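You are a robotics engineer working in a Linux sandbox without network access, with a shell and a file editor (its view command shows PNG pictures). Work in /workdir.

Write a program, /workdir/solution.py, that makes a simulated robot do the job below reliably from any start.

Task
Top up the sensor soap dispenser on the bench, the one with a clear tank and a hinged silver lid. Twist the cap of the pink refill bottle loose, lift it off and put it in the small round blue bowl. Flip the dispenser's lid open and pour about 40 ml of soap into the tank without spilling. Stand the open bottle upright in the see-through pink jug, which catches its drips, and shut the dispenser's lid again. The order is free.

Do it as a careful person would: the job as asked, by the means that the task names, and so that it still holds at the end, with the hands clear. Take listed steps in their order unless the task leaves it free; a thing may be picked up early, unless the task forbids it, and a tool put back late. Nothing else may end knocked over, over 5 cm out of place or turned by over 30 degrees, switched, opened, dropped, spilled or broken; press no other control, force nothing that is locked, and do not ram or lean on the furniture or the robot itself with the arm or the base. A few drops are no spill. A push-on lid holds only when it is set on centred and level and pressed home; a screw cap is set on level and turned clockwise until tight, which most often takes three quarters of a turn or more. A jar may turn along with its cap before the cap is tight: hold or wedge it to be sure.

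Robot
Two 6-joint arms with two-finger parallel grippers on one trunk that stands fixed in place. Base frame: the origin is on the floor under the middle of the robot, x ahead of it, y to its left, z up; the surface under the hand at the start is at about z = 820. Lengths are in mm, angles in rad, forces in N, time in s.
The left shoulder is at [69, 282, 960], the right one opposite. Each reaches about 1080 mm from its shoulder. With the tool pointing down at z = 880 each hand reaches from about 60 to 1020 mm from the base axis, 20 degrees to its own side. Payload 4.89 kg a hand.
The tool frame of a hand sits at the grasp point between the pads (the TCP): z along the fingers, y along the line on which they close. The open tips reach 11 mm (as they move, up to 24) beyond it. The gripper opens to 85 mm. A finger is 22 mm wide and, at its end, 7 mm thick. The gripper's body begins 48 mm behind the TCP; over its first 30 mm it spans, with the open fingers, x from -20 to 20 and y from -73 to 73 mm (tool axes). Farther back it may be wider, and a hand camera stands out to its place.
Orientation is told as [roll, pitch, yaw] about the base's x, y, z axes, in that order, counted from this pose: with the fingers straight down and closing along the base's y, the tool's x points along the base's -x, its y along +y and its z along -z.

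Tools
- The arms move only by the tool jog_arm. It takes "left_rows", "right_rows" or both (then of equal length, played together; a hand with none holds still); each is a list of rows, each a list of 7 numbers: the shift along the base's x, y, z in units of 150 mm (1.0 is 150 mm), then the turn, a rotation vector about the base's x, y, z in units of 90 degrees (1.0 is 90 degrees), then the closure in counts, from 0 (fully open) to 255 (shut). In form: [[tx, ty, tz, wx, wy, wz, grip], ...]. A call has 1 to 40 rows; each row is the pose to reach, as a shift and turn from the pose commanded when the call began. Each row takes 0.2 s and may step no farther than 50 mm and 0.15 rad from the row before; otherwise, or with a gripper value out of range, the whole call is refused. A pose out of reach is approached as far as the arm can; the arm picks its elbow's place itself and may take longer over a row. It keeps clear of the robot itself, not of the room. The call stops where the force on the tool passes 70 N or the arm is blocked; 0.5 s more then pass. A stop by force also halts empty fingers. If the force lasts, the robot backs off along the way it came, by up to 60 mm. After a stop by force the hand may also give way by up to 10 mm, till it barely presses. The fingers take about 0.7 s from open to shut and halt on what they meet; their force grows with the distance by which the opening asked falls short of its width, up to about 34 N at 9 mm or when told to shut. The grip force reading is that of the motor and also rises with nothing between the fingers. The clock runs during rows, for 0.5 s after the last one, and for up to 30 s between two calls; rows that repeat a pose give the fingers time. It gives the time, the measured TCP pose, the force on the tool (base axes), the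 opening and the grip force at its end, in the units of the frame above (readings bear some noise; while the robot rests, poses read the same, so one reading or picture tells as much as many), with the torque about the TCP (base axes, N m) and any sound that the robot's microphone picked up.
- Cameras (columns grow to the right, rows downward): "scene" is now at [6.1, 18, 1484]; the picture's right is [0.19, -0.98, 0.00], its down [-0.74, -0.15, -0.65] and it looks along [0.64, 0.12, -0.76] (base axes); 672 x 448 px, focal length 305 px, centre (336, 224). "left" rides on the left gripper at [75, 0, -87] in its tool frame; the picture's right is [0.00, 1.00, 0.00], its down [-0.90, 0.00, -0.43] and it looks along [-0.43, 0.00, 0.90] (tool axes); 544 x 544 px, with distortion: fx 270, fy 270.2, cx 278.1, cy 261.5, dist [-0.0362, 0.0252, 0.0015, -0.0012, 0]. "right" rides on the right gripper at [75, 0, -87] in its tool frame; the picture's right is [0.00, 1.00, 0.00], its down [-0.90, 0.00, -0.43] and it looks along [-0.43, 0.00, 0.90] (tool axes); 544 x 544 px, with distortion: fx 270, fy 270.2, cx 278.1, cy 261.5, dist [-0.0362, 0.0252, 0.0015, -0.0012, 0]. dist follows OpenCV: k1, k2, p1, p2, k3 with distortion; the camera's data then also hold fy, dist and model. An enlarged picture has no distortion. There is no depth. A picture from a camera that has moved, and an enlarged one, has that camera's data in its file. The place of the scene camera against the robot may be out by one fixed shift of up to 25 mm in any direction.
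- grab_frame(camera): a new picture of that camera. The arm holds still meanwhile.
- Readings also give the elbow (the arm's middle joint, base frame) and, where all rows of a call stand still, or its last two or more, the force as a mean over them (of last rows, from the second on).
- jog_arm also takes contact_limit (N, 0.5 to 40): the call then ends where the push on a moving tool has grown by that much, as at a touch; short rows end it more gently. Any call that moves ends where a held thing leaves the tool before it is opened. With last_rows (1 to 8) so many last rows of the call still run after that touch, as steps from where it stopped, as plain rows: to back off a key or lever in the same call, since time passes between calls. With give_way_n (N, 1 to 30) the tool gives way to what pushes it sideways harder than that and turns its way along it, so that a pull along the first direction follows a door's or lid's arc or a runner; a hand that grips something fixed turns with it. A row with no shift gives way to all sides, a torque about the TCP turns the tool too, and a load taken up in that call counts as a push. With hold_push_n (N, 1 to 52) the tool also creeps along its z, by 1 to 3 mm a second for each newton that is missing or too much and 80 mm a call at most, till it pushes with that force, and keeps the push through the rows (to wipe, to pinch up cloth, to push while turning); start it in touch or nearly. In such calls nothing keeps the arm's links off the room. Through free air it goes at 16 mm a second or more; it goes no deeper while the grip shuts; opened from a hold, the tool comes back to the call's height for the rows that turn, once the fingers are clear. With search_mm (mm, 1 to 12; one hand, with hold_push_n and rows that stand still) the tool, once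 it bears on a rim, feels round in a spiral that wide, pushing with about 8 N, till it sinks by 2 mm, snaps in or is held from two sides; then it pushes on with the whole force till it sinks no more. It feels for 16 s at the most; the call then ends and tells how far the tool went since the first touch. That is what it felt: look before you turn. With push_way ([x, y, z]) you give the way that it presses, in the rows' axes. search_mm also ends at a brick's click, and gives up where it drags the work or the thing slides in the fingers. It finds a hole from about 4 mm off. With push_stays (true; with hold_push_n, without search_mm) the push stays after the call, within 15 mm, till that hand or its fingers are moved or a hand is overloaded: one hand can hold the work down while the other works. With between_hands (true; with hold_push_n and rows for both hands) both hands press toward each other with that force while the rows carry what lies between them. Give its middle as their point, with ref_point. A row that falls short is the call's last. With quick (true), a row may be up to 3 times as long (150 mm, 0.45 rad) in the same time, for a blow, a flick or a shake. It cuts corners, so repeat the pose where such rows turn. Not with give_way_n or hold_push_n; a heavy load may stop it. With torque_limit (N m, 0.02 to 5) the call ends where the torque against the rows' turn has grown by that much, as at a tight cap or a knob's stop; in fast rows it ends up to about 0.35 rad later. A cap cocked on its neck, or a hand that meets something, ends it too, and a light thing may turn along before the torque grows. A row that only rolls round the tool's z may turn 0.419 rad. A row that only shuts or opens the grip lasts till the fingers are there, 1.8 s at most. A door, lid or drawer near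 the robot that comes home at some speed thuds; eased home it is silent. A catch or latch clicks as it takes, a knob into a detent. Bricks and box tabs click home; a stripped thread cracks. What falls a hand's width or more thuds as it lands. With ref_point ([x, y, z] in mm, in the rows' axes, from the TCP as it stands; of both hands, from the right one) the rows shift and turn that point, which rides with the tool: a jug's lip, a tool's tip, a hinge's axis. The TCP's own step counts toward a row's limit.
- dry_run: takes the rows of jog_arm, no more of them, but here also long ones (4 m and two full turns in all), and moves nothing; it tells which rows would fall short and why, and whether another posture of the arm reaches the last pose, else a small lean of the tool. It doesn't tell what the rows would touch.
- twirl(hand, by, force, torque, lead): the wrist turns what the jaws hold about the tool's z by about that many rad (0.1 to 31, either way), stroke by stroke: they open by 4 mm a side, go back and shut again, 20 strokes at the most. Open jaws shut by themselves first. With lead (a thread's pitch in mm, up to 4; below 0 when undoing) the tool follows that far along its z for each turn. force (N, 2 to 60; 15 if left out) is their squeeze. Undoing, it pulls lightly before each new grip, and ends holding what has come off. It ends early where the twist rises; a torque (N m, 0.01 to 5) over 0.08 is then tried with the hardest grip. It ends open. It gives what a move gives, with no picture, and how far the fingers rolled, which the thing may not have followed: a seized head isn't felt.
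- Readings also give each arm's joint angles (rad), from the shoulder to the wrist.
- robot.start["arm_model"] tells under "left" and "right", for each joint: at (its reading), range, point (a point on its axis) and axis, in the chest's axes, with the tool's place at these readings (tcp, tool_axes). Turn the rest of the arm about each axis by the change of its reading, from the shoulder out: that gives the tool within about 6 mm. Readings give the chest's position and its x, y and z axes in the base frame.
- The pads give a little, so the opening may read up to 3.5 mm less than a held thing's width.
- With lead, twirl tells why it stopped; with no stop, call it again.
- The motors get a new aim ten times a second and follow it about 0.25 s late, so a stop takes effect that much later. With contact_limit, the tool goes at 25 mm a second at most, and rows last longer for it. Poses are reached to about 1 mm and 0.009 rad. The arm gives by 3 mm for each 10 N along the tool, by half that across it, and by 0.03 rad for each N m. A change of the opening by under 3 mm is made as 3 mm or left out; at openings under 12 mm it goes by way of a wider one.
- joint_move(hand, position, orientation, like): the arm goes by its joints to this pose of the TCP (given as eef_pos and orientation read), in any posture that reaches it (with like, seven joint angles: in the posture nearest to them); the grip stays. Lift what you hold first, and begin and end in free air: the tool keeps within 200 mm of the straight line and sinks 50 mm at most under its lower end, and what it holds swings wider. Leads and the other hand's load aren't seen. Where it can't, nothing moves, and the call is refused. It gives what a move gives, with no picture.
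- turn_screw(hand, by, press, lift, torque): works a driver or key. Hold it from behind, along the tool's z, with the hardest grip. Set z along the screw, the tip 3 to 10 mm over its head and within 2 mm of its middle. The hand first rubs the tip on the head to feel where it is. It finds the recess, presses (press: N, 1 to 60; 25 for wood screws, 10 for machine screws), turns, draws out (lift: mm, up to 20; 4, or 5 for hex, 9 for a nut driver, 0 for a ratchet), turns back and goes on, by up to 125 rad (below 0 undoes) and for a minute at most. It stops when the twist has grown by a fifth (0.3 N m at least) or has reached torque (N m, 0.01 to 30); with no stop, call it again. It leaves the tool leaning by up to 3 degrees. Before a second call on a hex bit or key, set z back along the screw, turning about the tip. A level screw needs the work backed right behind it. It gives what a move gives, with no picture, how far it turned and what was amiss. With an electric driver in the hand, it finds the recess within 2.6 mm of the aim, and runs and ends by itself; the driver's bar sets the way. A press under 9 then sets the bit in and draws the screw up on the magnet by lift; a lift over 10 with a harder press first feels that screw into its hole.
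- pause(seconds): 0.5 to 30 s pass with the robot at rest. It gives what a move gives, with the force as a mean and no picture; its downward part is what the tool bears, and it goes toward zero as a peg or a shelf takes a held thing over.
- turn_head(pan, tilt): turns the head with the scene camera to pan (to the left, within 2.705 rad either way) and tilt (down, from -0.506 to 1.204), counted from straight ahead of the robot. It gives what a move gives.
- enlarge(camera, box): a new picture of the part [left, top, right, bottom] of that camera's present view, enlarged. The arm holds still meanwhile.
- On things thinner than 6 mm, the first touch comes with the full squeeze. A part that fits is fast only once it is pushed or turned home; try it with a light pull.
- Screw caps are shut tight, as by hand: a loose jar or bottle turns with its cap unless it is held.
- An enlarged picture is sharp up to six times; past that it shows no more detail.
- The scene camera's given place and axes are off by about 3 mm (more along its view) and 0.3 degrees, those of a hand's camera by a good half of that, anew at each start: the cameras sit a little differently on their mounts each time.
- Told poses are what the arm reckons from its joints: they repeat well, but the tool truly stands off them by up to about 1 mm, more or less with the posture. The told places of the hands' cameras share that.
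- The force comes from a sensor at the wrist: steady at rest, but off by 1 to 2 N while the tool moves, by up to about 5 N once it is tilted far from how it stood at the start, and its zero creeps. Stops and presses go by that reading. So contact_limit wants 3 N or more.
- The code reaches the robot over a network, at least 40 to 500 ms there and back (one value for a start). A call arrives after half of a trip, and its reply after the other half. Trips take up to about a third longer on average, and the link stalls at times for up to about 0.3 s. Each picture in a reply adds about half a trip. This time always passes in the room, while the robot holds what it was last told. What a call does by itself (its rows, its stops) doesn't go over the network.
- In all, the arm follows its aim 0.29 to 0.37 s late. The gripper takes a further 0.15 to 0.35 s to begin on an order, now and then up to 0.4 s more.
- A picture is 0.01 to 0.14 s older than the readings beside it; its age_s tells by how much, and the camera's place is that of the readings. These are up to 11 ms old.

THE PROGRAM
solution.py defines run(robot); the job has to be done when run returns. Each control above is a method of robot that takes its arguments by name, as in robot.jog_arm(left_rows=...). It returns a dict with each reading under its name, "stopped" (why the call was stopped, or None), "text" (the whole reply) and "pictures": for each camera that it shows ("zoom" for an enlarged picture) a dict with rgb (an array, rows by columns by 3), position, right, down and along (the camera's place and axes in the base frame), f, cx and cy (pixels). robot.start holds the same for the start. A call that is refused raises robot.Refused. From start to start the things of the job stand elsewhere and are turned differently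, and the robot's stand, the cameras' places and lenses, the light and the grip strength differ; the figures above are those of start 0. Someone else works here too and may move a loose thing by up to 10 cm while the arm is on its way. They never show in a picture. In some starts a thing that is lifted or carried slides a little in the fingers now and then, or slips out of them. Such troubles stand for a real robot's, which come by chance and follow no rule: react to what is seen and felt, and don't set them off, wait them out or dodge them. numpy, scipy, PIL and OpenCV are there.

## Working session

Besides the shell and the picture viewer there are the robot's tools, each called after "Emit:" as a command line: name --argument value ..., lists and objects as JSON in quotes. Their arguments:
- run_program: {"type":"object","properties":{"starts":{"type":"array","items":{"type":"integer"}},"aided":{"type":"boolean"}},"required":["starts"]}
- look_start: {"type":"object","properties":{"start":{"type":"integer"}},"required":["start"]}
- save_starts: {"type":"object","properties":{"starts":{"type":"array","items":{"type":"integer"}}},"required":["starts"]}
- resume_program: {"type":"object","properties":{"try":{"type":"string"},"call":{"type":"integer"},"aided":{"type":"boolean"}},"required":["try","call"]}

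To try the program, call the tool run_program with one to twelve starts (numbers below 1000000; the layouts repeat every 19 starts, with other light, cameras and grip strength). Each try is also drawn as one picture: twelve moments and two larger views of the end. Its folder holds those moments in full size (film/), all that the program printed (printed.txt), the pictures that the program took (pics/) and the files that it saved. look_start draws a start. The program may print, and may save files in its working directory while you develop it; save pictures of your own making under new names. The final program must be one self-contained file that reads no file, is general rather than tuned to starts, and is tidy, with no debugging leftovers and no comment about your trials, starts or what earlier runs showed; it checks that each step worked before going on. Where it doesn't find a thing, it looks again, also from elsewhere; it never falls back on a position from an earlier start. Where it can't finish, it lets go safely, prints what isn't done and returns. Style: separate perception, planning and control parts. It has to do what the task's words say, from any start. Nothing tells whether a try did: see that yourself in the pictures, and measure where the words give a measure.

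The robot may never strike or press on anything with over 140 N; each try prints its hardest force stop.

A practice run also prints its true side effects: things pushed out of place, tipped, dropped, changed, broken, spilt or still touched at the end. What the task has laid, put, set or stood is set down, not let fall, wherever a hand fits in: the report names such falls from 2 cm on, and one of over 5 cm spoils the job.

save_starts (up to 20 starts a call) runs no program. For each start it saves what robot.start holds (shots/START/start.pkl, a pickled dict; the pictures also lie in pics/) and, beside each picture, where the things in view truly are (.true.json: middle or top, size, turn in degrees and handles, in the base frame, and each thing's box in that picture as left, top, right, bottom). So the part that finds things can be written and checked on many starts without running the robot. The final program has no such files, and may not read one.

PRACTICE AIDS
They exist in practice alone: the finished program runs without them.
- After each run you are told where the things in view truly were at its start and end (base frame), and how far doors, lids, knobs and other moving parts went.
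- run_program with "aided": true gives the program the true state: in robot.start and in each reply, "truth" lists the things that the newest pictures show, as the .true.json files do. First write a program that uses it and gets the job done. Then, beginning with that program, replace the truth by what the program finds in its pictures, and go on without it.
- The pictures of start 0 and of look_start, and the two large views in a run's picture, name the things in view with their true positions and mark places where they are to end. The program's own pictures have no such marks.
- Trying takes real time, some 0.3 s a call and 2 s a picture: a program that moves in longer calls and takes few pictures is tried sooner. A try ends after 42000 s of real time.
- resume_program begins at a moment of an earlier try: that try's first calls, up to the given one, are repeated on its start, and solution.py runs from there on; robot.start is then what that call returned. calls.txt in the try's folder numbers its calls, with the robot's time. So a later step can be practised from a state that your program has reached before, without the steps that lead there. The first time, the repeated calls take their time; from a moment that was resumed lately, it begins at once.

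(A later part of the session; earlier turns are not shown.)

```bash
cd /workdir; cat dev/p0_head.py dev/p1_perception.py
```

```text
"""Top up the sensor soap dispenser from the pink refill bottle.

The right hand flips the lid open, holds the bottle, pours, and shuts the lid.
The left hand fetches the bottle, undoes the cap, lays it in the bowl, watches
the soap level through the tank's wall, and stands the bottle in the jug.

Parts: PERCEPTION (where things are), PLANNING (where the hands can go) and
CONTROL (moves, and the checked steps of the job). Units: mm, rad, N, ml.
"""
import itertools
import math
from collections import Counter
from contextlib import contextmanager, suppress
from dataclasses import dataclass, replace

import cv2
import numpy as np
from scipy import ndimage
from scipy.spatial.distance import cdist
from scipy.spatial.transform import Rotation

DOSE_ML, ENOUGH_ML = 40.0, 38.5
BENCH = 820.0

# Shapes of the things; heights count from a thing's foot.
BOTTLE_R, SHOULDER_H = 28.0, 96.0
COLLAR_H, NECK_R, MOUTH_H = 128.0, 14.3, 148.0
CAP_R, CAP_FOOT_H, CAP_TOP_H = 17.0, 131.0, 151.0
BOWL_R, BOWL_H, BOWL_FLOOR_H = 41.3, 40.0, 9.0
JUG_R, JUG_FOOT_R, JUG_H, JUG_FLOOR_H, JUG_HANDLE_R = 63.5, 50.0, 114.0, 4.0, 102.0
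# The dispenser's own x runs from the tank's axis along the spout.
TANK_R, TANK_BORE_R, TANK_FOOT_H, TANK_H = 40.0, 37.0, 31.0, 150.0
LID_R, LID_H = 39.5, 157.0
HINGE = np.array([-40.0, 0.0, 152.0])
LID_OPEN = math.radians(97)

UP = np.array([0.0, 0.0, 1.0])
deg = math.radians


def turn(vector):
    """Rotation matrix of a rotation vector."""
    return Rotation.from_rotvec(np.asarray(vector, float)).as_matrix()


def turn_vector(matrix):
    return Rotation.from_matrix(matrix).as_rotvec()


def heading(azimuth):
    return np.array([math.cos(azimuth), math.sin(azimuth), 0.0])


def wrap(angle):
    return (angle + math.pi) % (2 * math.pi) - math.pi


def unit(vectors):
    return vectors / np.maximum(np.linalg.norm(vectors, axis=-1, keepdims=True), 1e-9)


@dataclass(frozen=True)
class Frame:
    """A place and its axes (the columns of R)."""
    p: np.ndarray
    R: np.ndarray

    @staticmethod
    def upright(x, y, z=BENCH, yaw=0.0):
        return Frame(np.array([x, y, z], float), turn(UP * yaw))

    @property
    def yaw(self):
        return math.atan2(self.R[1, 0], self.R[0, 0])

    @property
    def tilt(self):
        return math.acos(min(1.0, max(-1.0, self.R[2, 2])))

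    def at(self, local):
        return self.p + np.asarray(local, float) @ self.R.T

    def local(self, points):
        return (np.asarray(points, float) - self.p) @ self.R

    def shifted(self, shift):
        return Frame(self.p + shift, self.R)

    def inverse(self):
        return Frame(-self.p @ self.R, self.R.T)

    def __mul__(self, other):
        return Frame(self.at(other.p), self.R @ other.R)


# A hand's camera (right, down, along) in its tool frame.
CAMERA = Frame(np.array([75.0, 0.0, -87.0]), turn([0.0, deg(-25.5), 0.0]) @ turn(UP * deg(90)))


def lid_frame(angle):
    """Carries points of the shut lid to where they are at this angle (dispenser's frame)."""
    R = turn([0.0, -angle, 0.0])
    return Frame(HINGE - R @ HINGE, R)


class Trouble(Exception):
    """A step did not work out."""


class NoRoom(Trouble):
    """No way was found for a hand to do something."""


# ======================================================================
# PERCEPTION
# ======================================================================

class View:
    """An undistorted picture as brightness and two colour ratios, with its camera."""
    CHANNEL_GAIN = np.array([1.0, 3.0, 3.0], np.float32)
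    FAINT_EDGE = 0.022

    def __init__(self, picture, mount_error=None, tint=None):
        camera = Frame(np.array(picture["position"], float), np.array([picture[k] for k in ("right", "down", "along")]).T)
        self.camera = camera if mount_error is None else camera * mount_error
        self.eye = self.camera.p
        self.focal = np.array([picture["f"], picture.get("fy", picture["f"])], float)
        self.centre = np.array([picture["cx"], picture["cy"]], float) - 0.5
        rgb = np.asarray(picture["rgb"], np.float32)
        if picture.get("dist") is not None:
            matrix = np.array([[self.focal[0], 0, self.centre[0]], [0, self.focal[1], self.centre[1]], [0, 0, 1]])
            rgb = cv2.undistort(rgb, matrix, np.array(picture["dist"], float))
        log = np.log(cv2.GaussianBlur(rgb, (0, 0), 0.8) + 8)
        self.colour = np.dstack([log.mean(2), log[..., 0] - log[..., 1], log[..., 2] - log[..., 1]])
        self.tint = self._bench_colour() if tint is None else tint
        self.colour -= self.tint
        self._grain = {}

    def _bench_colour(self):
        x, y = np.meshgrid(np.arange(420, 700, 10.0), np.arange(-600, 600, 10.0))
        pixels, seen = self.project(np.stack([x, y, np.full_like(x, BENCH)], -1))
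        values = self.sample(self.colour, pixels[seen]) if seen.any() else self.colour.reshape(-1, 3)
        return np.median(values[values[:, 0] >= np.median(values[:, 0]) - 0.5], 0)

    def project(self, points):
        """Pixels of the points, and which of them lie in the picture."""
        rays = self.camera.local(points)
        pixels = self.centre + self.focal * rays[..., :2] / np.maximum(rays[..., 2:], 1.0)
        height, width = self.colour.shape[:2]
        inside = (pixels > 3).all(-1) & (pixels < [width - 4, height - 4]).all(-1)
        return pixels, inside & (rays[..., 2] > 20)

    def scale(self, point):
        """Pixels per mm at a point."""
        return self.focal[0] / max(self.camera.local(point)[2], 40.0)

    @staticmethod
    def sample(image, pixels):
        flat = np.clip(pixels.reshape(-1, 2), -1e4, 1e4).astype(np.float32)
        padded = np.zeros((-(-len(flat) // 1024) * 1024, 2), np.float32)
        padded[:len(flat)] = flat
        values = cv2.remap(image, padded.reshape(-1, 1024, 2), None, cv2.INTER_LINEAR, borderMode=cv2.BORDER_REPLICATE)
        return values.reshape(len(padded), -1)[:len(flat)].reshape(*pixels.shape[:-1], -1)

    def grain(self, spread):
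        """Direction of nearby edges as a doubled-angle vector, of length 1 at a clear edge."""
        spread = max(0.5, round(spread * 2) / 2)
        if spread not in self._grain:
            weighted = self.colour * self.CHANNEL_GAIN
            gx, gy = (cv2.Sobel(weighted, cv2.CV_32F, dx, 1 - dx) / 8 for dx in (1, 0))
            xx, yy, xy = (cv2.GaussianBlur(g.sum(2), (0, 0), spread) for g in (gx * gx, gy * gy, gx * gy))
            total = xx + yy + self.FAINT_EDGE ** 2
            self._grain[spread] = np.dstack([(yy - xx) / total, -2 * xy / total])
        return self._grain[spread]


# Outlines. For eyes (n x 3, in a thing's own frame) each gives points on the
# thing's edges, the edges' directions there, and which points face that eye.

def _round_points(eyes, offsets, radii, heights):
    angles = np.arctan2(eyes[:, 1], eyes[:, 0])[:, None] + offsets
    outward = np.stack([np.cos(angles), np.sin(angles), np.zeros_like(angles)], -1)
    return outward * np.asarray(radii)[..., None] + UP * np.asarray(heights)[..., None], outward


def ring(eyes, height, radius, count, half_arc=math.pi):
    """A level circle, or the part of it that is nearest to the eye."""
    offsets = ((np.arange(count) + 0.5) / count * 2 - 1) * half_arc
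    points, outward = _round_points(eyes, offsets, radius, height)
    return points, np.cross(UP, outward), np.ones(points.shape[:2], bool)


def foot(eyes, height, radius, count):
    """The near part of a wall's lower edge; the wall hides it from straight above."""
    points, directions, _ = ring(eyes, height, radius, count, deg(75))
    return points, directions, ((eyes[:, None, :2] - points[..., :2]) * points[..., :2]).sum(-1) > 0


def flanks(eyes, low, high, count):
    """Both sides of a cone between two (height, radius) pairs."""
    share = np.tile((np.arange(count) + 0.5) / count, 2)
    heights, radii = (low[k] + share * (high[k] - low[k]) for k in (0, 1))
    slope = (high[1] - low[1]) / (high[0] - low[0])
    cosine = (radii - slope * (heights - eyes[:, 2:])) / np.maximum(np.hypot(eyes[:, :1], eyes[:, 1:2]), 1.0)
    offsets = np.arccos(np.clip(cosine, -1, 1)) * np.repeat([1, -1], count)
    points, outward = _round_points(eyes, offsets, radii, heights)
    return points, unit(UP + slope * outward), np.abs(cosine) < 0.85


def block(eyes, low, high, bevel, spacing):
    """The level edges that bound a rounded block's silhouette, but for those at its low x."""
    corners = np.array([np.add(low, bevel), np.subtract(high, bevel)], float)
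    parts = []
    for along, across, side in ((0, 1, 0), (0, 1, 1), (1, 0, 1)):
        count = max(2, round((high[along] - low[along]) / spacing))
        for level in (0, 1):
            points = np.zeros((count, 3))
            points[:, along] = np.linspace(*corners[:, along], count + 2)[1:-1]
            points[:, across], points[:, 2] = corners[side, across], corners[level, 2]
            faces = np.eye(3)[across] * (2 * side - 1), UP * (2 * level - 1)
            sight = eyes[:, None] - points
            normals = unit(np.cross(np.eye(3)[along], sight))
            normals *= np.sign(normals @ (faces[0] + faces[1]))[..., None]
            parts.append((points + bevel * normals, np.broadcast_to(np.eye(3)[along], sight.shape),
                          (sight @ faces[0] > 0) != (sight @ faces[1] > 0)))
    return join(*parts)


def join(*parts):
    return tuple(np.concatenate(items, 1) for items in zip(*parts))


def body_outline(eyes):
    return join(flanks(eyes, (104, 27), (124, 16), 3), flanks(eyes, (4, BOTTLE_R), (SHOULDER_H, BOTTLE_R), 7),
                foot(eyes, 0.5, BOTTLE_R - 1, 14))


def cap_outline(eyes):
    return ring(eyes, CAP_TOP_H - 0.3, CAP_R - 0.2, 40)


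def mouth_outline(eyes):
    return ring(eyes, MOUTH_H, NECK_R - 1.7, 40)


def bottle_outline(eyes):
    return join(ring(eyes, CAP_TOP_H, CAP_R, 20), flanks(eyes, (CAP_FOOT_H, CAP_R), (CAP_TOP_H, CAP_R), 3),
                body_outline(eyes))


def open_bottle_outline(eyes):
    return join(ring(eyes, MOUTH_H, NECK_R - 1, 16), ring(eyes, COLLAR_H - 3, 16.5, 8, deg(70)), body_outline(eyes))


def loose_cap_outline(eyes):
    """A circle that is near to the cap's silhouette whichever way up it lies."""
    return ring(eyes, 13.0, CAP_R + 1.5, 24)


def bowl_outline(eyes):
    return ring(eyes, BOWL_H, BOWL_R, 40)


def jug_outline(eyes):
    return join(ring(eyes, JUG_H, JUG_R, 48), flanks(eyes, (5, JUG_FOOT_R), (JUG_H, JUG_R), 6),
                foot(eyes, 1.0, JUG_FOOT_R, 10))


def stand_outline(eyes):
    return join(flanks(eyes, (2, TANK_R), (TANK_H, TANK_R), 8), foot(eyes, 0.5, TANK_R, 10),
                foot(eyes, TANK_FOOT_H, TANK_R, 10))


def lid_outline(eyes, angle):
    """The rim of that face of the lid which the eye sees."""
    lid = lid_frame(angle)
    eyes = lid.local(eyes)
    points, directions, facing = ring(eyes, np.where(eyes[:, 2:] > LID_H - 3, LID_H, LID_H - 6), LID_R, 40)
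    return lid.at(points), directions @ lid.R.T, facing


def spout_outline(eyes):
    return join(block(eyes, (41, -15, 132), (102, 15, 150), 4, 5), block(eyes, (70, -6.5, 150), (92, 6.5, 156), 1, 4))


def shut_tank_outline(eyes):
    return join(lid_outline(eyes, 0.0), stand_outline(eyes))


def open_tank_outline(eyes):
    return join(ring(eyes, TANK_H, TANK_R - 1, 40), stand_outline(eyes))


def shut_dispenser_outline(eyes):
    return join(shut_tank_outline(eyes), spout_outline(eyes))


def open_dispenser_outline(eyes):
    return join(open_tank_outline(eyes), spout_outline(eyes), lid_outline(eyes, LID_OPEN))


def gripper_outline(_):
    """Edges of the wide open gripper, in the frame of its own camera."""
    edges = np.array([[(9, 42.4, 10.6), (-9, 42.4, 10.6)], [(-10.5, 42.3, 7), (-10.5, 42.3, -23)],
                      [(9, 43.9, 10.4), (9, 48.6, 10.4)], [(19.2, 27.8, -50.8), (21.7, 21.9, -58.1)],
                      [(13.0, 14.6, -51.8), (12.8, 18.6, -54.2)]])
    edges = CAMERA.local(np.concatenate([edges, edges * [1, -1, 1]]))
    points = np.linspace(edges[:, 0], edges[:, 1], 8)[1:-1].reshape(1, -1, 3)
    return points, np.tile(unit(edges[:, 1] - edges[:, 0]), (1, 6, 1)), np.ones(points.shape[:2], bool)


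@dataclass(frozen=True)
class Model:
    """How a thing looks: its round outline, and spots (height, radius, colour ratios, leeway)."""
    outline: object
    spots: tuple = ()
    turned_outline: object = None
    fine_outline: object = None


CAP_PINK, PALE_PINK, BOWL_BLUE, NEUTRAL = (0.32, 0.165), (0.11, 0.09), (-0.25, 0.14), (0.0, 0.035)
SOAP_REDNESS = 0.3
MODELS = {
    "bottle": Model(bottle_outline, ((149, 9, CAP_PINK, 0.12), (90, 20, PALE_PINK, 0.09)), None, cap_outline),
    "open bottle": Model(open_bottle_outline, ((104, 22, PALE_PINK, 0.09),), None, mouth_outline),
    "cap": Model(loose_cap_outline, ((15, 7, CAP_PINK, 0.12),)),
    "bowl": Model(bowl_outline, ((38, 33, BOWL_BLUE, 0.12),)),
    "jug": Model(jug_outline, ((110, 52, PALE_PINK, 0.07), (60, 35, PALE_PINK, 0.07))),
    "dispenser": Model(shut_tank_outline, ((LID_H, 25, NEUTRAL, 0.1),), shut_dispenser_outline),
    "open dispenser": Model(open_tank_outline, (), open_dispenser_outline),
}


def _drawn(view, outline, places, axes):
    """An outline at n poses: its points, their pixels, the edges' directions there, facing, seen."""
    points, directions, facing = outline(np.einsum("ni,nij->nj", view.eye - places, axes))
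    across = axes.transpose(0, 2, 1)
    points = places[:, None] + points @ across
    pixels, inside = view.project(points)
    return points, pixels, unit(view.project(points + directions @ across)[0] - pixels), facing, facing & inside


def edge_support(view, outline, places, axes, blur_mm):
    """For each pose, the share of the outline that lies along edges of the picture."""
    grain = view.grain(blur_mm * view.scale(places.mean(0) + 100 * UP))
    scores = []
    for k in range(0, len(places), 2000):
        _, pixels, along, facing, seen = _drawn(view, outline, places[k:k + 2000], axes[k:k + 2000])
        found = view.sample(grain, pixels)
        match = found[..., 0] * (along[..., 0] ** 2 - along[..., 1] ** 2) + found[..., 1] * 2 * along.prod(-1)
        scores.append((np.maximum(match, -0.3) * seen).sum(1) / np.maximum(facing.sum(1), 1))
    return np.concatenate(scores)


def support(view, outline, frame, blur_mm=0.7):
    return float(edge_support(view, outline, frame.p[None], frame.R[None], blur_mm)[0])


def colour_support(view, spots, places):
    """For each place, how well the picture's colours agree with the spots (0 to 1)."""
    total = np.ones(len(places))
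    for height, radius, colour, leeway in spots:
        offsets = np.array([heading(a) * radius + UP * height for a in np.arange(8) * math.pi / 4])
        pixels, inside = view.project(places[:, None] + offsets)
        miss = np.linalg.norm(view.sample(view.colour, pixels)[..., 1:] - colour, axis=-1) / leeway
        total *= (np.exp(-miss ** 4) * inside).mean(1)
    return total ** (1 / max(len(spots), 1))


def fit_outline(view, outline, frame, leeway, reach_mm=6.0):
    """Pulls an outline onto the picture's edges. leeway: how far each of the three shifts and
    three turns (along the frame's own axes) may be off. Gives the frame and its support."""
    leeway = np.asarray(leeway, float)
    weighted = view.colour * view.CHANNEL_GAIN
    scale = view.scale(frame.at(UP * 100))
    change = np.zeros(6)
    for reach in np.geomspace(max(reach_mm * scale, 2.0), max(1.0 * scale, 1.5), 7):
        now = frame * Frame(change[:3], turn(change[3:]))
        points, pixels, along, _, seen = (a[0] for a in _drawn(view, outline, now.p[None], now.R[None]))
        if seen.sum() < 8:
            return frame, 0.0
        points, pixels, normals = points[seen], pixels[seen], along[seen][:, ::-1] * [1, -1]
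        steps = np.arange(-math.ceil(reach) - 1, math.ceil(reach) + 1.1, 0.5)
        lines = pixels[:, None] + steps[:, None] * normals[:, None]
        profile = sum(view.sample(weighted, lines + k * along[seen][:, None]) for k in (-1.5, 0, 1.5)) / 3
        contrast = np.linalg.norm(np.gradient(profile, 0.5, axis=1), axis=2)
        peaks = contrast == ndimage.maximum_filter1d(contrast, 3, axis=1)
        peaks[:, [0, -1]] = False
        best = np.argmax(np.sqrt(contrast) * peaks * np.exp(-(steps / reach) ** 2), axis=1)
        strength = contrast[np.arange(len(best)), best]
        strength = strength ** 2 / (strength ** 2 + view.FAINT_EDGE ** 2) * peaks.any(1)
        moves = [np.tile(axis, (len(points), 1)) for axis in now.R.T] + [np.cross(axis, points - now.p) for axis in now.R.T]
        slopes = np.stack([((view.project(points + 1e-3 * m)[0] - pixels) * normals).sum(1) * 1e3 for m in moves], 1)
        slopes, step = slopes * leeway, np.zeros(6)
        for _ in range(4):
            weights = strength / (1 + ((steps[best] - slopes @ step) / (0.5 * reach)) ** 2) ** 2
            stiff = slopes.T * weights / 4
            step = np.linalg.solve(stiff @ slopes + np.eye(6), stiff @ steps[best] - change / np.maximum(leeway, 1e-9))
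        change += step * leeway
    frame = frame * Frame(change[:3], turn(change[3:]))
    return frame, support(view, outline, frame)


def _upright_axes(yaws):
    return Rotation.from_rotvec(np.outer(yaws, UP)).as_matrix()


def _best_turn(views, outline, place, blur_mm):
    """The yaw (and small shift) at which a thing that isn't round fits best."""
    x, y, yaws = (a.ravel() for a in np.meshgrid([-3.0, 0, 3], [-3.0, 0, 3], np.arange(90) * deg(4)))
    places = place + np.stack([x, y, 0 * x], 1)
    scores = sum(edge_support(v, outline, places, _upright_axes(yaws), blur_mm).reshape(9, 90).max(0) for v in views)
    return float(yaws[scores.argmax()]), float(scores.max())


def candidates(views, model, x_range, y_range, step, count=3):
    """The likeliest places of a thing that stands on the bench, as (score, frame), best first."""
    x, y = np.meshgrid(np.arange(*x_range, step), np.arange(*y_range, step))
    places = np.stack([x.ravel(), y.ravel(), np.full(x.size, BENCH)], 1)
    total = np.zeros(x.shape)
    for view in views:
        score = colour_support(view, model.spots, places)
        likely = score > 0.2
        score[~likely] = 0
        if likely.any():
            axes = np.broadcast_to(np.eye(3), (likely.sum(), 3, 3))
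            score[likely] *= edge_support(view, model.outline, places[likely], axes, step / 2)
        total += ndimage.maximum_filter(score.reshape(x.shape), 3 if len(views) > 1 else 1)
    total = total + 0.1 * ndimage.uniform_filter(total, 3)
    found = []
    for _ in range(count):
        k = total.argmax()
        score, yaw = total.flat[k] / 1.1, 0.0
        total[np.hypot(x - x.flat[k], y - y.flat[k]) < 35] = 0
        if model.turned_outline is not None:
            yaw, turned = _best_turn(views, model.turned_outline, places[k], step / 2)
            score = (score + turned) / 2
        found.append((score, Frame(places[k], turn(UP * yaw))))
    return sorted(found, key=lambda item: -item[0])


def pinpoint(view, model, expected, radius):
    """Finds a standing thing in one close view. Gives a score (0 to 1) and its frame."""
    spans = [(centre - radius, centre + radius + 1) for centre in expected.p[:2]]
    outline = model.turned_outline or model.outline
    found = []
    for frame in [expected] + [frame for _, frame in candidates([view], model, *spans, 3.0)]:
        frame, score = fit_outline(view, outline, frame, (10, 10, 0, 0, 0, 0.2 if model.turned_outline else 0))
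        if model.fine_outline is not None:
            frame, score = fit_outline(view, model.fine_outline, frame, (5, 5, 0, 0, 0, 0), 3.0)
        colour = colour_support(view, model.spots, frame.p[None])[0]
        found.append((score * min(1.0, 1.5 * colour), frame))
    return max(found, key=lambda item: item[0])


def mount_error(view):
    """How a hand's camera sits off its told place, judged by where it shows the open gripper."""
    apparent, score = fit_outline(view, gripper_outline, view.camera, (1.5, 1.5, 2, 0.002, 0.002, 0.002), 4.0)
    return apparent.inverse() * view.camera if score > 0.6 else None


def soap_in_sight(view, dispenser):
    """The share of the tank's mouth, seen from above, that shows the soap's full colour."""
    mouth = np.array([heading(2.4 * k) * math.sqrt(k / 150) * (TANK_BORE_R - 3) + UP * TANK_H for k in range(150)])
    return float(np.mean(view.sample(view.colour, view.project(dispenser.at(mouth))[0])[:, 1] > SOAP_REDNESS))


def wall_lines(view, frame, radius, heights):
    """The near wall of a cylinder, unrolled and filtered so that lines round its axis stand out."""
    arc = ring(frame.local(view.eye)[None], 0.0, radius, 61, deg(55))[0]
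    pixels, _ = view.project(frame.at(arc + heights[:, None, None] * UP))
    step = heights[1] - heights[0]
    lines = ndimage.gaussian_filter(view.sample(view.colour, pixels) * view.CHANNEL_GAIN, (0.6 / step, 1.2, 0), order=(2, 0, 0))
    return np.tanh(lines / step ** 2 / 0.15).astype(np.float32)


def best_row(lines, pattern):
    """How well a pattern fits at best among the lines (0 to 1), and from which row on."""
    match = cv2.matchTemplate(lines, pattern, cv2.TM_CCORR_NORMED)[:, 0]
    return float(match.max()), int(match.argmax())


class Gauge:
    """Follows the meniscus up the tank's near wall, in the pictures of a camera that stands still."""
    STEP = 0.1
    LEVELS = np.arange(TANK_FOOT_H + 8, TANK_H - 20, STEP)

    def __init__(self, view, dispenser):
        self.dispenser = dispenser
        lines, half = wall_lines(view, dispenser, TANK_BORE_R, self.LEVELS), round(3.5 / self.STEP)
        strength = ndimage.gaussian_filter1d((lines.mean(1) ** 2).sum(1), 1.0 / self.STEP)
        self.first = int(strength[2 * half:-2 * half].argmax()) + half
        self.meniscus = lines[self.first:self.first + 2 * half]
        self.foot = self._foot(view, 7.0)

    def _foot(self, view, reach):
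        return wall_lines(view, self.dispenser, TANK_R, TANK_FOOT_H + np.arange(-reach, reach, self.STEP))

    def tank_in_place(self, view):
        return best_row(self._foot(view, 7.5), self.foot)[0] > 0.55

    def read(self, view):
        """The ml that have been added since the first picture, and how sure that is."""
        score, row = best_row(wall_lines(view, self.dispenser, TANK_BORE_R, self.LEVELS), self.meniscus)
        return (row - self.first) * self.STEP * math.pi * TANK_BORE_R ** 2 / 1000, score


class Label:
    """Follows the print of a held bottle, which may slide and turn in the fingers in its x-z plane."""
    STEP, SLIDE = 0.3, 21.0

    def __init__(self, view, bottle):
        self.print = wall_lines(view, bottle, BOTTLE_R, np.arange(3, 72, self.STEP))

    def locate(self, view, bottle):
        """The frame of the bottle that was last known to be at this one, and how sure that is."""
        heights = np.arange(3 - self.SLIDE, 72 + self.SLIDE, self.STEP)
        for step, count in ((2.5, 5), (1.0, 2), (0.4, 2)):
            options = []
            for shift, angle in itertools.product(step * np.arange(-count, count + 1), repeat=2):
                R = turn([0.0, deg(angle), 0.0])
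                trial = bottle * Frame([shift, 0.0, 40.0] - R @ (40.0 * UP), R)
                options.append((*best_row(wall_lines(view, trial, BOTTLE_R, heights), self.print), trial))
            score, row, bottle = max(options, key=lambda option: option[0])
            bottle = bottle.shifted(bottle.R[:, 2] * (row * self.STEP - self.SLIDE))
        return bottle, score


def hanging_bottle(view, outline, bottle):
    """The frame of a bottle that hangs by its top, and its support. It may have slid down and
    swung about its x."""
    drops, angles = (a.ravel() for a in np.meshgrid(np.arange(-4.5, 16, 1.5), np.radians(np.arange(-14, 14.1, 0.5))))
    axes = bottle.R @ Rotation.from_rotvec(np.outer(angles, [1.0, 0.0, 0.0])).as_matrix()
    places = bottle.at(UP * CAP_FOOT_H) - axes[:, :, 2] * (CAP_FOOT_H + drops[:, None])
    best = edge_support(view, outline, places, axes, 1.2).argmax()
    return fit_outline(view, outline, Frame(places[best], axes[best]), (1, 2, 2, 0.03, 0.01, 0), 2.5)


def has_slid(known, seen):
    """Whether a bottle is seen farther from its known frame than the pictures' errors allow."""
    slide = known.inverse() * seen
    return np.linalg.norm(slide.at(UP * 60) - UP * 60) > 3.5 or slide.tilt > deg(2.8)


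def cap_on_bottle(view, bottle):
    return colour_support(view, ((CAP_TOP_H, 7, CAP_PINK, 0.14),), bottle.p[None])[0] > 0.5


def cap_in_bowl(view, bowl):
    x, y = np.meshgrid(*[np.arange(-20, 21, 4.0)] * 2)
    places = bowl.at(np.stack([x.ravel(), y.ravel(), 0 * x.ravel()], 1))
    return colour_support(view, ((BOWL_FLOOR_H + 18, 6, CAP_PINK, 0.14),), places).max() > 0.6
```

```bash
cd /workdir; cat dev/p2_planning.py
```

```text
# ======================================================================
# PLANNING
# ======================================================================

SIDE = {"left": 1, "right": -1}
POINTING_DOWN = np.diag([-1.0, 1.0, -1.0])
FULL_OPENING, FINGERTIP = 85.2, 23.7
ROOMY = 30.0            # a gap that leaves nothing to wish for
HOVER = 90.0            # how far short of its goal a hand stops to look


def tool_axes(azimuth, lean=0.0):
    """Fingers down and leaning toward the azimuth, with the camera on the side they lean from."""
    return turn(UP * azimuth) @ turn([0.0, -lean, 0.0]) @ POINTING_DOWN


def backed_off(tool, distance):
    return tool.shifted(-distance * tool.R[:, 2])


def raised(tool, height):
    return tool.shifted(UP * height)


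def hand_balls(opening):
    """The hand as balls (x, y, z, radius) in its tool frame."""
    half = opening / 2
    finger = ((half + 2, 11, 11), (half + 6, -8, 13), (0.7 * half + 22, -33, 18), (48, -63, 25))
    return np.array([(0, side * y, z, r) for side in (-1, 1) for y, z, r in finger]
                    + [(0, 0, -75, 32), (78, 0, -92, 28), (-40, 0, -92, 22)] + [(0, 0, z, 46) for z in (-110, -150, -195)])


def carried(balls, frame):
    return np.column_stack([frame.at(balls[:, :3]), balls[:, 3]])


BOTTLE_BALLS = np.array([(0, 0, h, BOTTLE_R) for h in (28, 45, 62, 79, SHOULDER_H)] + [(0, 0, 126, 17), (0, 0, 138, 15)]
                        + [(*(20 * heading(a))[:2], 8, 9) for a in np.arange(6) * math.pi / 3])


def arm_bearing(hand, points):
    """Azimuth of the arm's plane when its wrist is at these points."""
    offset = points - [60.0, 420.0 * SIDE[hand], 960.0]
    span = np.hypot(offset[..., 0], offset[..., 1])
    return np.arctan2(offset[..., 1], offset[..., 0]) + SIDE[hand] * np.arcsin(134 / np.maximum(span, 134.0)), span


def swept(hand, tools, shape):
    """The balls that arm and hand fill at these poses, and the least slack (rad) left to a joint."""
    side, base = SIDE[hand], np.array([60.0, 420.0 * SIDE[hand], 960.0])
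    places, axes = np.array([t.p for t in tools]), np.array([t.R for t in tools])
    fingers = axes[:, :, 2]
    wrist = places - 242 * fingers
    bearing, span = arm_bearing(hand, wrist)
    ahead = np.stack([np.cos(bearing), np.sin(bearing), 0 * bearing], 1)
    across = np.cross(UP, ahead)
    link = unit(np.cross(fingers, across))
    bend = wrist - 100 * link
    out, up = ((bend - base) * ahead).sum(1), bend[:, 2] - base[2]
    cosine = (out ** 2 + up ** 2 - 425 ** 2 - 392 ** 2) / (2 * 425 * 392)
    elbow_angle = np.arccos(np.clip(cosine, -1, 1))
    shoulder_angle = np.arctan2(out, up) - np.arctan2(392 * np.sin(elbow_angle), 425 + 392 * np.cos(elbow_angle))
    wrist_angle = shoulder_angle + elbow_angle + np.arctan2(link[:, 2], (link * ahead).sum(1))
    roll = np.arctan2((np.cross(axes[:, :, 0], link) * fingers).sum(1), -(link * axes[:, :, 0]).sum(1))
    slack = min(np.min(s) for s in (elbow_angle - 0.2 - np.maximum(cosine - 1, 0), 2.8 - elbow_angle, shoulder_angle + 1.6,
                                    2.9 - np.abs(wrap(wrist_angle - 1.8)), 3.0 - np.abs(roll), (span - 150) / 200,
                                    np.arccos(np.abs((fingers * across).sum(1))) - 0.2))
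    elbow = base + 425 * (np.sin(shoulder_angle)[:, None] * ahead + np.cos(shoulder_angle)[:, None] * UP)
    forearm_end = bend + 127 * side * across
    centres = [wrist, bend, (bend + forearm_end) / 2] + [forearm_end + k / 5 * (elbow - forearm_end) for k in range(6)]
    arm = np.column_stack([np.concatenate(centres), np.full(len(centres) * len(tools), 60.0)])
    held = places[:, None] + shape[:, :3] @ axes.transpose(0, 2, 1)
    return np.vstack([arm, np.column_stack([held.reshape(-1, 3), np.tile(shape[:, 3], len(tools))])]), float(slack)


def gap_between(first, second):
    if not len(first) or not len(second):
        return math.inf
    return float((cdist(first[:, :3], second[:, :3]) - first[:, 3:] - second[:, 3]).min())


@dataclass(frozen=True)
class Room:
    """What stands on the bench (name: frame), the lid's angle, the balls of the other arm, and
    the x at which the bench's clutter begins."""
    things: dict
    lid: float = 0.0
    other_arm: object = ()
    back: float = 640.0

    def with_thing(self, name, frame):
        things = {**self.things, name: frame}
        return replace(self, things=things, back=max(Room.back, *(thing.p[0] + 45 for thing in things.values())))

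    def without(self, *names):
        return replace(self, things={name: frame for name, frame in self.things.items() if name not in names})

    def _cylinders(self):
        """(frame, radius, height) of everything solid."""
        yield Frame.upright(0, 0, 0), 130.0, 1600.0
        for name, frame in self.things.items():
            if name == "dispenser":
                lid = frame * lid_frame(self.lid)
                yield frame, TANK_R, TANK_H
                yield lid * Frame.upright(0, 0, TANK_H), LID_R, LID_H - TANK_H
                yield lid * Frame.upright(43, 0, TANK_H), 12.0, LID_H - TANK_H
                for along, top in ((55, TANK_H), (74, 160.0), (88, 160.0)):
                    yield frame * Frame.upright(along, 0, 0), 17.0, top
            elif name == "bottle":
                yield frame, BOTTLE_R, 120.0
                yield frame, CAP_R, CAP_TOP_H
            elif name == "jug":
                yield frame, JUG_HANDLE_R, JUG_H
            elif name == "bowl":
                yield frame, BOWL_R, BOWL_H

    def gap(self, balls):
        """The least gap between the balls and the room. Clutter, which counts by half, is taken
        to lie all over the bench and to stand ever taller toward its back."""
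        def distance(aside, above):
            outside = np.hypot(np.maximum(aside, 0), np.maximum(above, 0))
            return float((outside + np.minimum(np.maximum(aside, above), 0) - balls[:, 3]).min())

        gaps = [(ROOMY + distance(edge - balls[:, 0], balls[:, 2] - BENCH - top)) / 2
                for edge, top in ((300, 20), (self.back, 125), (self.back + 65, 230))]
        for frame, radius, height in self._cylinders():
            x, y, z = frame.local(balls[:, :3]).T
            gaps.append(distance(np.hypot(x, y) - radius, np.abs(z - height / 2) - height / 2))
        return min(*gaps, gap_between(balls, self.other_arm))

    def leeway(self, hand, tools, shape):
        """How well a hand fits at these poses: its least gap, or 100 mm for each rad of slack."""
        balls, slack = swept(hand, tools, shape)
        return min(self.gap(balls), 100 * slack, ROOMY)


def best_of(options, what):
    """Of (leeway, cost, plan) options, the plan that gives most leeway for its cost."""
    options = [option for option in options if option[0] > 0]
    if not options:
        raise NoRoom(f"there is no room to {what}")
    return max(options, key=lambda option: option[0] - option[1])[2]


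def between(hand, start, goal, step, turn_step, eased=False):
    """Poses along a straight move, the goal included. The hand yaws the way that its wrist allows."""
    ends = []
    for tool in (start, goal):
        rotation = Rotation.from_matrix(tool.R @ POINTING_DOWN)
        bearing = arm_bearing(hand, tool.p)[0]
        yaw = bearing + wrap(2 * math.atan2(*rotation.as_quat()[2:]) - bearing)
        ends.append(np.array([*tool.p, yaw, *(Rotation.from_rotvec(-yaw * UP) * rotation).as_rotvec()]))
    change = ends[1] - ends[0]
    count = max(np.linalg.norm(change[:3]) / step, np.linalg.norm(change[3:]) / turn_step, 1.0)
    shares = np.linspace(0, 1, math.ceil(count * (1.5 if eased else 1)) + 1)[1:]
    values = ends[0] + np.outer(shares ** 2 * (3 - 2 * shares) if eased else shares, change)
    axes = (Rotation.from_rotvec(np.outer(values[:, 3], UP)) * Rotation.from_rotvec(values[:, 4:])).as_matrix()
    return [Frame(p, R @ POINTING_DOWN) for p, R in zip(values[:, :3], axes)]


def plan_route(room, hand, start, goal, shape, least=0.0):
    """Waypoints to the goal: straight, or up, across and down, if need be by a detour. Only
    near its ends may the route be as tight as they are."""
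    def lifted(tool, level):
        return raised(tool, max(0.0, level - tool.p[2]))

    halfway = between(hand, start, goal, 10, 0.05)
    halfway = halfway[len(halfway) // 2]
    wanted = min(room.leeway(hand, [tool], shape) for tool in (start, goal)) - 2
    routes = [[goal]]
    levels = np.arange(min(start.p[2], goal.p[2]) + 40, 1340, 40)
    routes += [[lifted(start, level), lifted(goal, level), goal] for level in levels]
    for detour in ([-90, 0, 0], [0, 120 * SIDE[hand], 0], [90, 0, 0], [-120, 200 * SIDE[hand], 0]):
        for level in levels[::2]:
            routes += [[raised(start, rise), lifted(halfway, level).shifted(detour), raised(goal, rise), goal]
                       for rise in (0, 50, 120)]
            routes.append([start.shifted(detour), lifted(start, level).shifted(detour), lifted(goal, level), goal])
            routes.append([lifted(start, level), lifted(goal, level).shifted(detour), goal.shifted(detour), goal])
    options = []
    for route in routes:
        poses = [tool for a, b in zip([start] + route, route) for tool in between(hand, a, b, 15, 0.1)]
        middle = [tool for tool in poses if min(np.linalg.norm(tool.p - end.p) for end in (start, goal)) > 90]
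        leeway, clear = room.leeway(hand, poses, shape), room.leeway(hand, middle, shape) if middle else ROOMY
        if leeway >= wanted and clear >= ROOMY - 5:
            return route
        options.append((min(leeway - min(wanted, least), clear - least), 0.02 * len(poses) - clear, route))
    return best_of(options, f"move the {hand} hand")


def parked(hand, shift=(0.0, 0.0, 0.0)):
    return Frame(np.array([410.0, 330.0 * SIDE[hand], 1260.0]) + shift, tool_axes(0.0))


def top_grip(place, azimuth, lean=0.0):
    """The tool's pose that has the ends of the pads on a place."""
    return backed_off(Frame(place, tool_axes(azimuth, lean)), 12.0)


def plan_from_above(room, hand, place, shape, leans=(0.0,), rise=HOVER):
    """The top grip at a place that leaves most room, also on the way down to it."""
    bearing = arm_bearing(hand, place)[0] - 0.2 * SIDE[hand]
    options = []
    for lean in leans:
        for swing in np.radians(np.arange(-135, 136, 15)):
            tool = top_grip(place, bearing + swing, lean)
            leeway = room.leeway(hand, [raised(tool, h) for h in np.linspace(0, rise, 4)], shape)
            options.append((leeway, 3 * abs(swing) + 25 * lean, tool))
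    return best_of(options, "reach down")


def plan_set_down(room, hand, held, shape):
    """The tool's pose that stands a held thing on the freest spot among the things of the job."""
    places = np.array([frame.p for frame in room.things.values()])
    options = []
    for x, y in itertools.product(*np.linspace(places.min(0), places.max(0), 8).T[:2]):
        free = min(np.linalg.norm(places - [x, y, BENCH], axis=1).min(), 160.0)
        for yaw in np.radians(np.arange(0, 360, 30)):
            tool = Frame.upright(x, y, BENCH, yaw) * held.inverse()
            options.append((room.leeway(hand, [raised(tool, 15), raised(tool, 60)], shape), -0.1 * free, tool))
    return best_of(options, "set it down")


# --- the lid

TAB_OPENING, TAB_PINCH, TAB_WIDTH = 33.0, 13.0, 19.0
LID_AJAR, TAB_APPROACH = deg(33), 25.0


def tab_paths(dispenser, azimuth, slant):
    """The two swings that open the lid by its tab, each as a list of poses. The shut lid is
    pinched from above; once ajar, it is pinched anew at a slant."""
    tip = turn([0.0, slant, 0.0])
    from_above = Frame(np.array([55.5, 0.0, TANK_H + 2 + FINGERTIP]), tool_axes(azimuth))
    slanting = Frame(HINGE + [88.0, 0.0, 3.3] + tip @ [3.0, 0.0, 20.0], tip @ tool_axes(azimuth))
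    return [[dispenser * lid_frame(angle) * pinch for angle in np.linspace(low, high, 2 + int((high - low) / deg(2.5)))]
            for pinch, low, high in ((from_above, 0.0, LID_AJAR), (slanting, LID_AJAR, LID_OPEN))]


def shutting_path(dispenser, azimuth):
    """The poses in which the shut fingers' front corner pushes the lid down from behind."""
    return [dispenser * Frame(lid_frame(angle).at([26.0, 0.0, LID_H]) + [-11.0, 0.0, FINGERTIP], tool_axes(azimuth))
            for angle in np.radians(np.arange(118, 9, -3))]


def lid_vantage(room):
    """The right hand's pose for a look down on the dispenser, square to its spout."""
    dispenser = room.things["dispenser"]
    tools = [dispenser * Frame(np.array([10.0, 0.0, 340.0 if room.lid else 290.0]), tool_axes(azimuth)) for azimuth in (0.0, math.pi)]
    return best_of([(room.leeway("right", [tool], hand_balls(FULL_OPENING)), 2 * off_line(tool), tool) for tool in tools],
                   "look at the lid")


def off_line(tool):
    """How far the right hand is turned out of line with its arm."""
    return abs(wrap(math.atan2(tool.R[1, 1], tool.R[0, 1]) - deg(90) - 0.4))


def plan_opening(room):
    """The right hand's swings that open the lid."""
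    options = []
    for azimuth, slant in itertools.product((0.0, math.pi), (deg(64), deg(88))):
        paths = tab_paths(room.things["dispenser"], azimuth, slant)
        tools = [tool for path in paths for tool in path + [backed_off(path[k], TAB_APPROACH) for k in (0, -1)]]
        leeway = room.without("dispenser").leeway("right", tools, hand_balls(TAB_OPENING))
        options.append((leeway, 2 * off_line(tools[0]) + 10 * slant, paths))
    return best_of(options, "open the lid")


def plan_shutting(room):
    """The right hand's path that pushes the lid nearly shut."""
    options = []
    for azimuth in (0.0, math.pi):
        path = shutting_path(room.things["dispenser"], azimuth)
        leeway = room.without("dispenser").leeway("right", path + [raised(path[0], 70)], hand_balls(0.0))
        options.append((leeway, 2 * off_line(path[0]), path))
    return best_of(options, "shut the lid")


# --- the bottle from hand to hand

CAP_GRIP_H, NECK_GRIP_H, TOP_OPENING = 143.5, 142.0, 58.0
TWIST_GRIP_H = 148.5                                       # keeps the fingertips off the bowl's narrow floor
BODY_GRIP = Frame(UP * 62.0, tool_axes(0.0, deg(65)))      # the right tool in the bottle's frame
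BODY_APPROACH = 110.0
APPROACH = {"left": 35.0, "right": 55.0}                   # the last stretch to a grip, where a hand feels its way
TOP_AZIMUTH = deg(-90)                                     # of the left hand, in the bottle's frame
WAITING = Frame.upright(520, -400, 1105, deg(30))          # the bottle, out of the left hand's way


def plan_handover(room, left_grip):
    """Where the bottle is, upright in the air, when both hands are on it (left_grip: in its frame)."""
    options = []
    left_shape = np.vstack([hand_balls(TOP_OPENING), carried(BOTTLE_BALLS, left_grip.inverse())])
    for x, y, z, azimuth in itertools.product((460, 510, 560), range(-100, 201, 50), (885, 950, 1020, 1095), (25, 50)):
        bottle = Frame.upright(x, y, z, deg(azimuth))
        right = [backed_off(bottle * BODY_GRIP, back) for back in (0, BODY_APPROACH / 2, BODY_APPROACH)]
        leeway = min(room.leeway("right", right, hand_balls(FULL_OPENING)),
                     room.leeway("left", [bottle * left_grip, raised(bottle * left_grip, HOVER)], left_shape))
        options.append((leeway, 0.04 * (z - 885) + 0.02 * math.hypot(x - 500, y - 60) + 0.02 * azimuth, bottle))
    return best_of(options, "pass the bottle from hand to hand")


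# --- pouring

LIP = np.array([13.0, 0.0, MOUTH_H])
CARRY_TILT, FIRST_TILT, STEEPEST_TILT = deg(35), deg(56), deg(115)
REST = deg(8)                       # how far the bottle tips back between two doses
POUR_AZIMUTHS = np.radians(np.arange(-40, 131, 10))
POUR_GAP = 9.0


def tilted_bottle(tank, azimuth, tilt, lip_height):
    """The bottle's frame when it tilts toward the azimuth with its lip over the tank."""
    R = turn(UP * azimuth) @ turn([0.0, tilt, 0.0])
    return Frame(tank - 5 * heading(azimuth) + UP * lip_height - R @ LIP, R)


@dataclass(frozen=True)
class Pour:
    """A way to pour: the azimuth that the bottle tilts to, and the lip's height for each tilt."""
    tank: np.ndarray
    grip: Frame
    azimuth: float
    tilts: np.ndarray
    heights: np.ndarray

    def tool(self, tilt, height_for=None):
        height = np.interp(tilt if height_for is None else height_for, self.tilts, self.heights)
        return tilted_bottle(self.tank, self.azimuth, tilt, height) * self.grip

    def dose(self, tilt, dwell):
        """The poses that tip the bottle from rest to the tilt, stay there, and tip it back."""
        return [self.tool(t, tilt - REST) for t in [tilt - REST / 2, tilt - REST / 8] + [tilt] * dwell + [tilt - REST]]


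def plan_pour(room, held, azimuths=POUR_AZIMUTHS):
    """The pour that keeps the lip lowest and clear of lid and spout (held: the bottle in the tool)."""
    dispenser, grip = room.things["dispenser"], held.inverse()
    alone = Room({"dispenser": dispenser}, room.lid)
    shape = np.vstack([hand_balls(2 * BOTTLE_R), carried(BOTTLE_BALLS, held)])
    tilts = np.linspace(CARRY_TILT, STEEPEST_TILT, 9)
    options = []
    for azimuth in azimuths:
        heights = np.full(len(tilts), TANK_H + 25.0)
        for k, tilt in enumerate(tilts):
            while alone.gap(carried(shape, tilted_bottle(dispenser.p, azimuth, tilt, heights[k]) * grip)) < POUR_GAP:
                heights[k] += 2.0
        pour = Pour(dispenser.p, grip, azimuth, tilts, np.maximum.accumulate(heights[::-1])[::-1])
        tools = [pour.tool(tilt) for tilt in tilts]
        leeway = room.without("dispenser").leeway("right", tools + [raised(tools[0], HOVER)], shape)
        off_square = abs(math.cos(azimuth - dispenser.yaw))
        options.append((leeway, 0.3 * (pour.heights[3:].mean() - TANK_H) + 6 * off_square + 3 * abs(azimuth - 0.6), pour))
    return best_of(options, "pour")


def plan_gauge_view(room):
    """The left hand's pose from which its camera has a clear, slanting view of the tank's wall."""
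    target = room.things["dispenser"].at(UP * 75)
    options = []
    for azimuth, lean, distance in itertools.product(np.radians(np.arange(-140, 21, 10)), np.radians([60, 52]), (290, 330)):
        axes = tool_axes(azimuth, lean)
        eye = target - distance * axes @ unit(np.array([-0.1, 0.0, 1.0]))
        tool = Frame(eye - axes @ CAMERA.p, axes)
        sight = np.column_stack([np.linspace(target, eye, 12)[2:], np.full(10, 25.0)])
        leeway = min(room.leeway("left", [tool], hand_balls(FULL_OPENING)), room.without("dispenser").gap(sight))
        options.append((leeway, 4 * abs(azimuth - deg(-65)) + 20 * (deg(60) - lean) + 0.05 * (distance - 290), tool))
    return best_of(options, "watch the tank")
```

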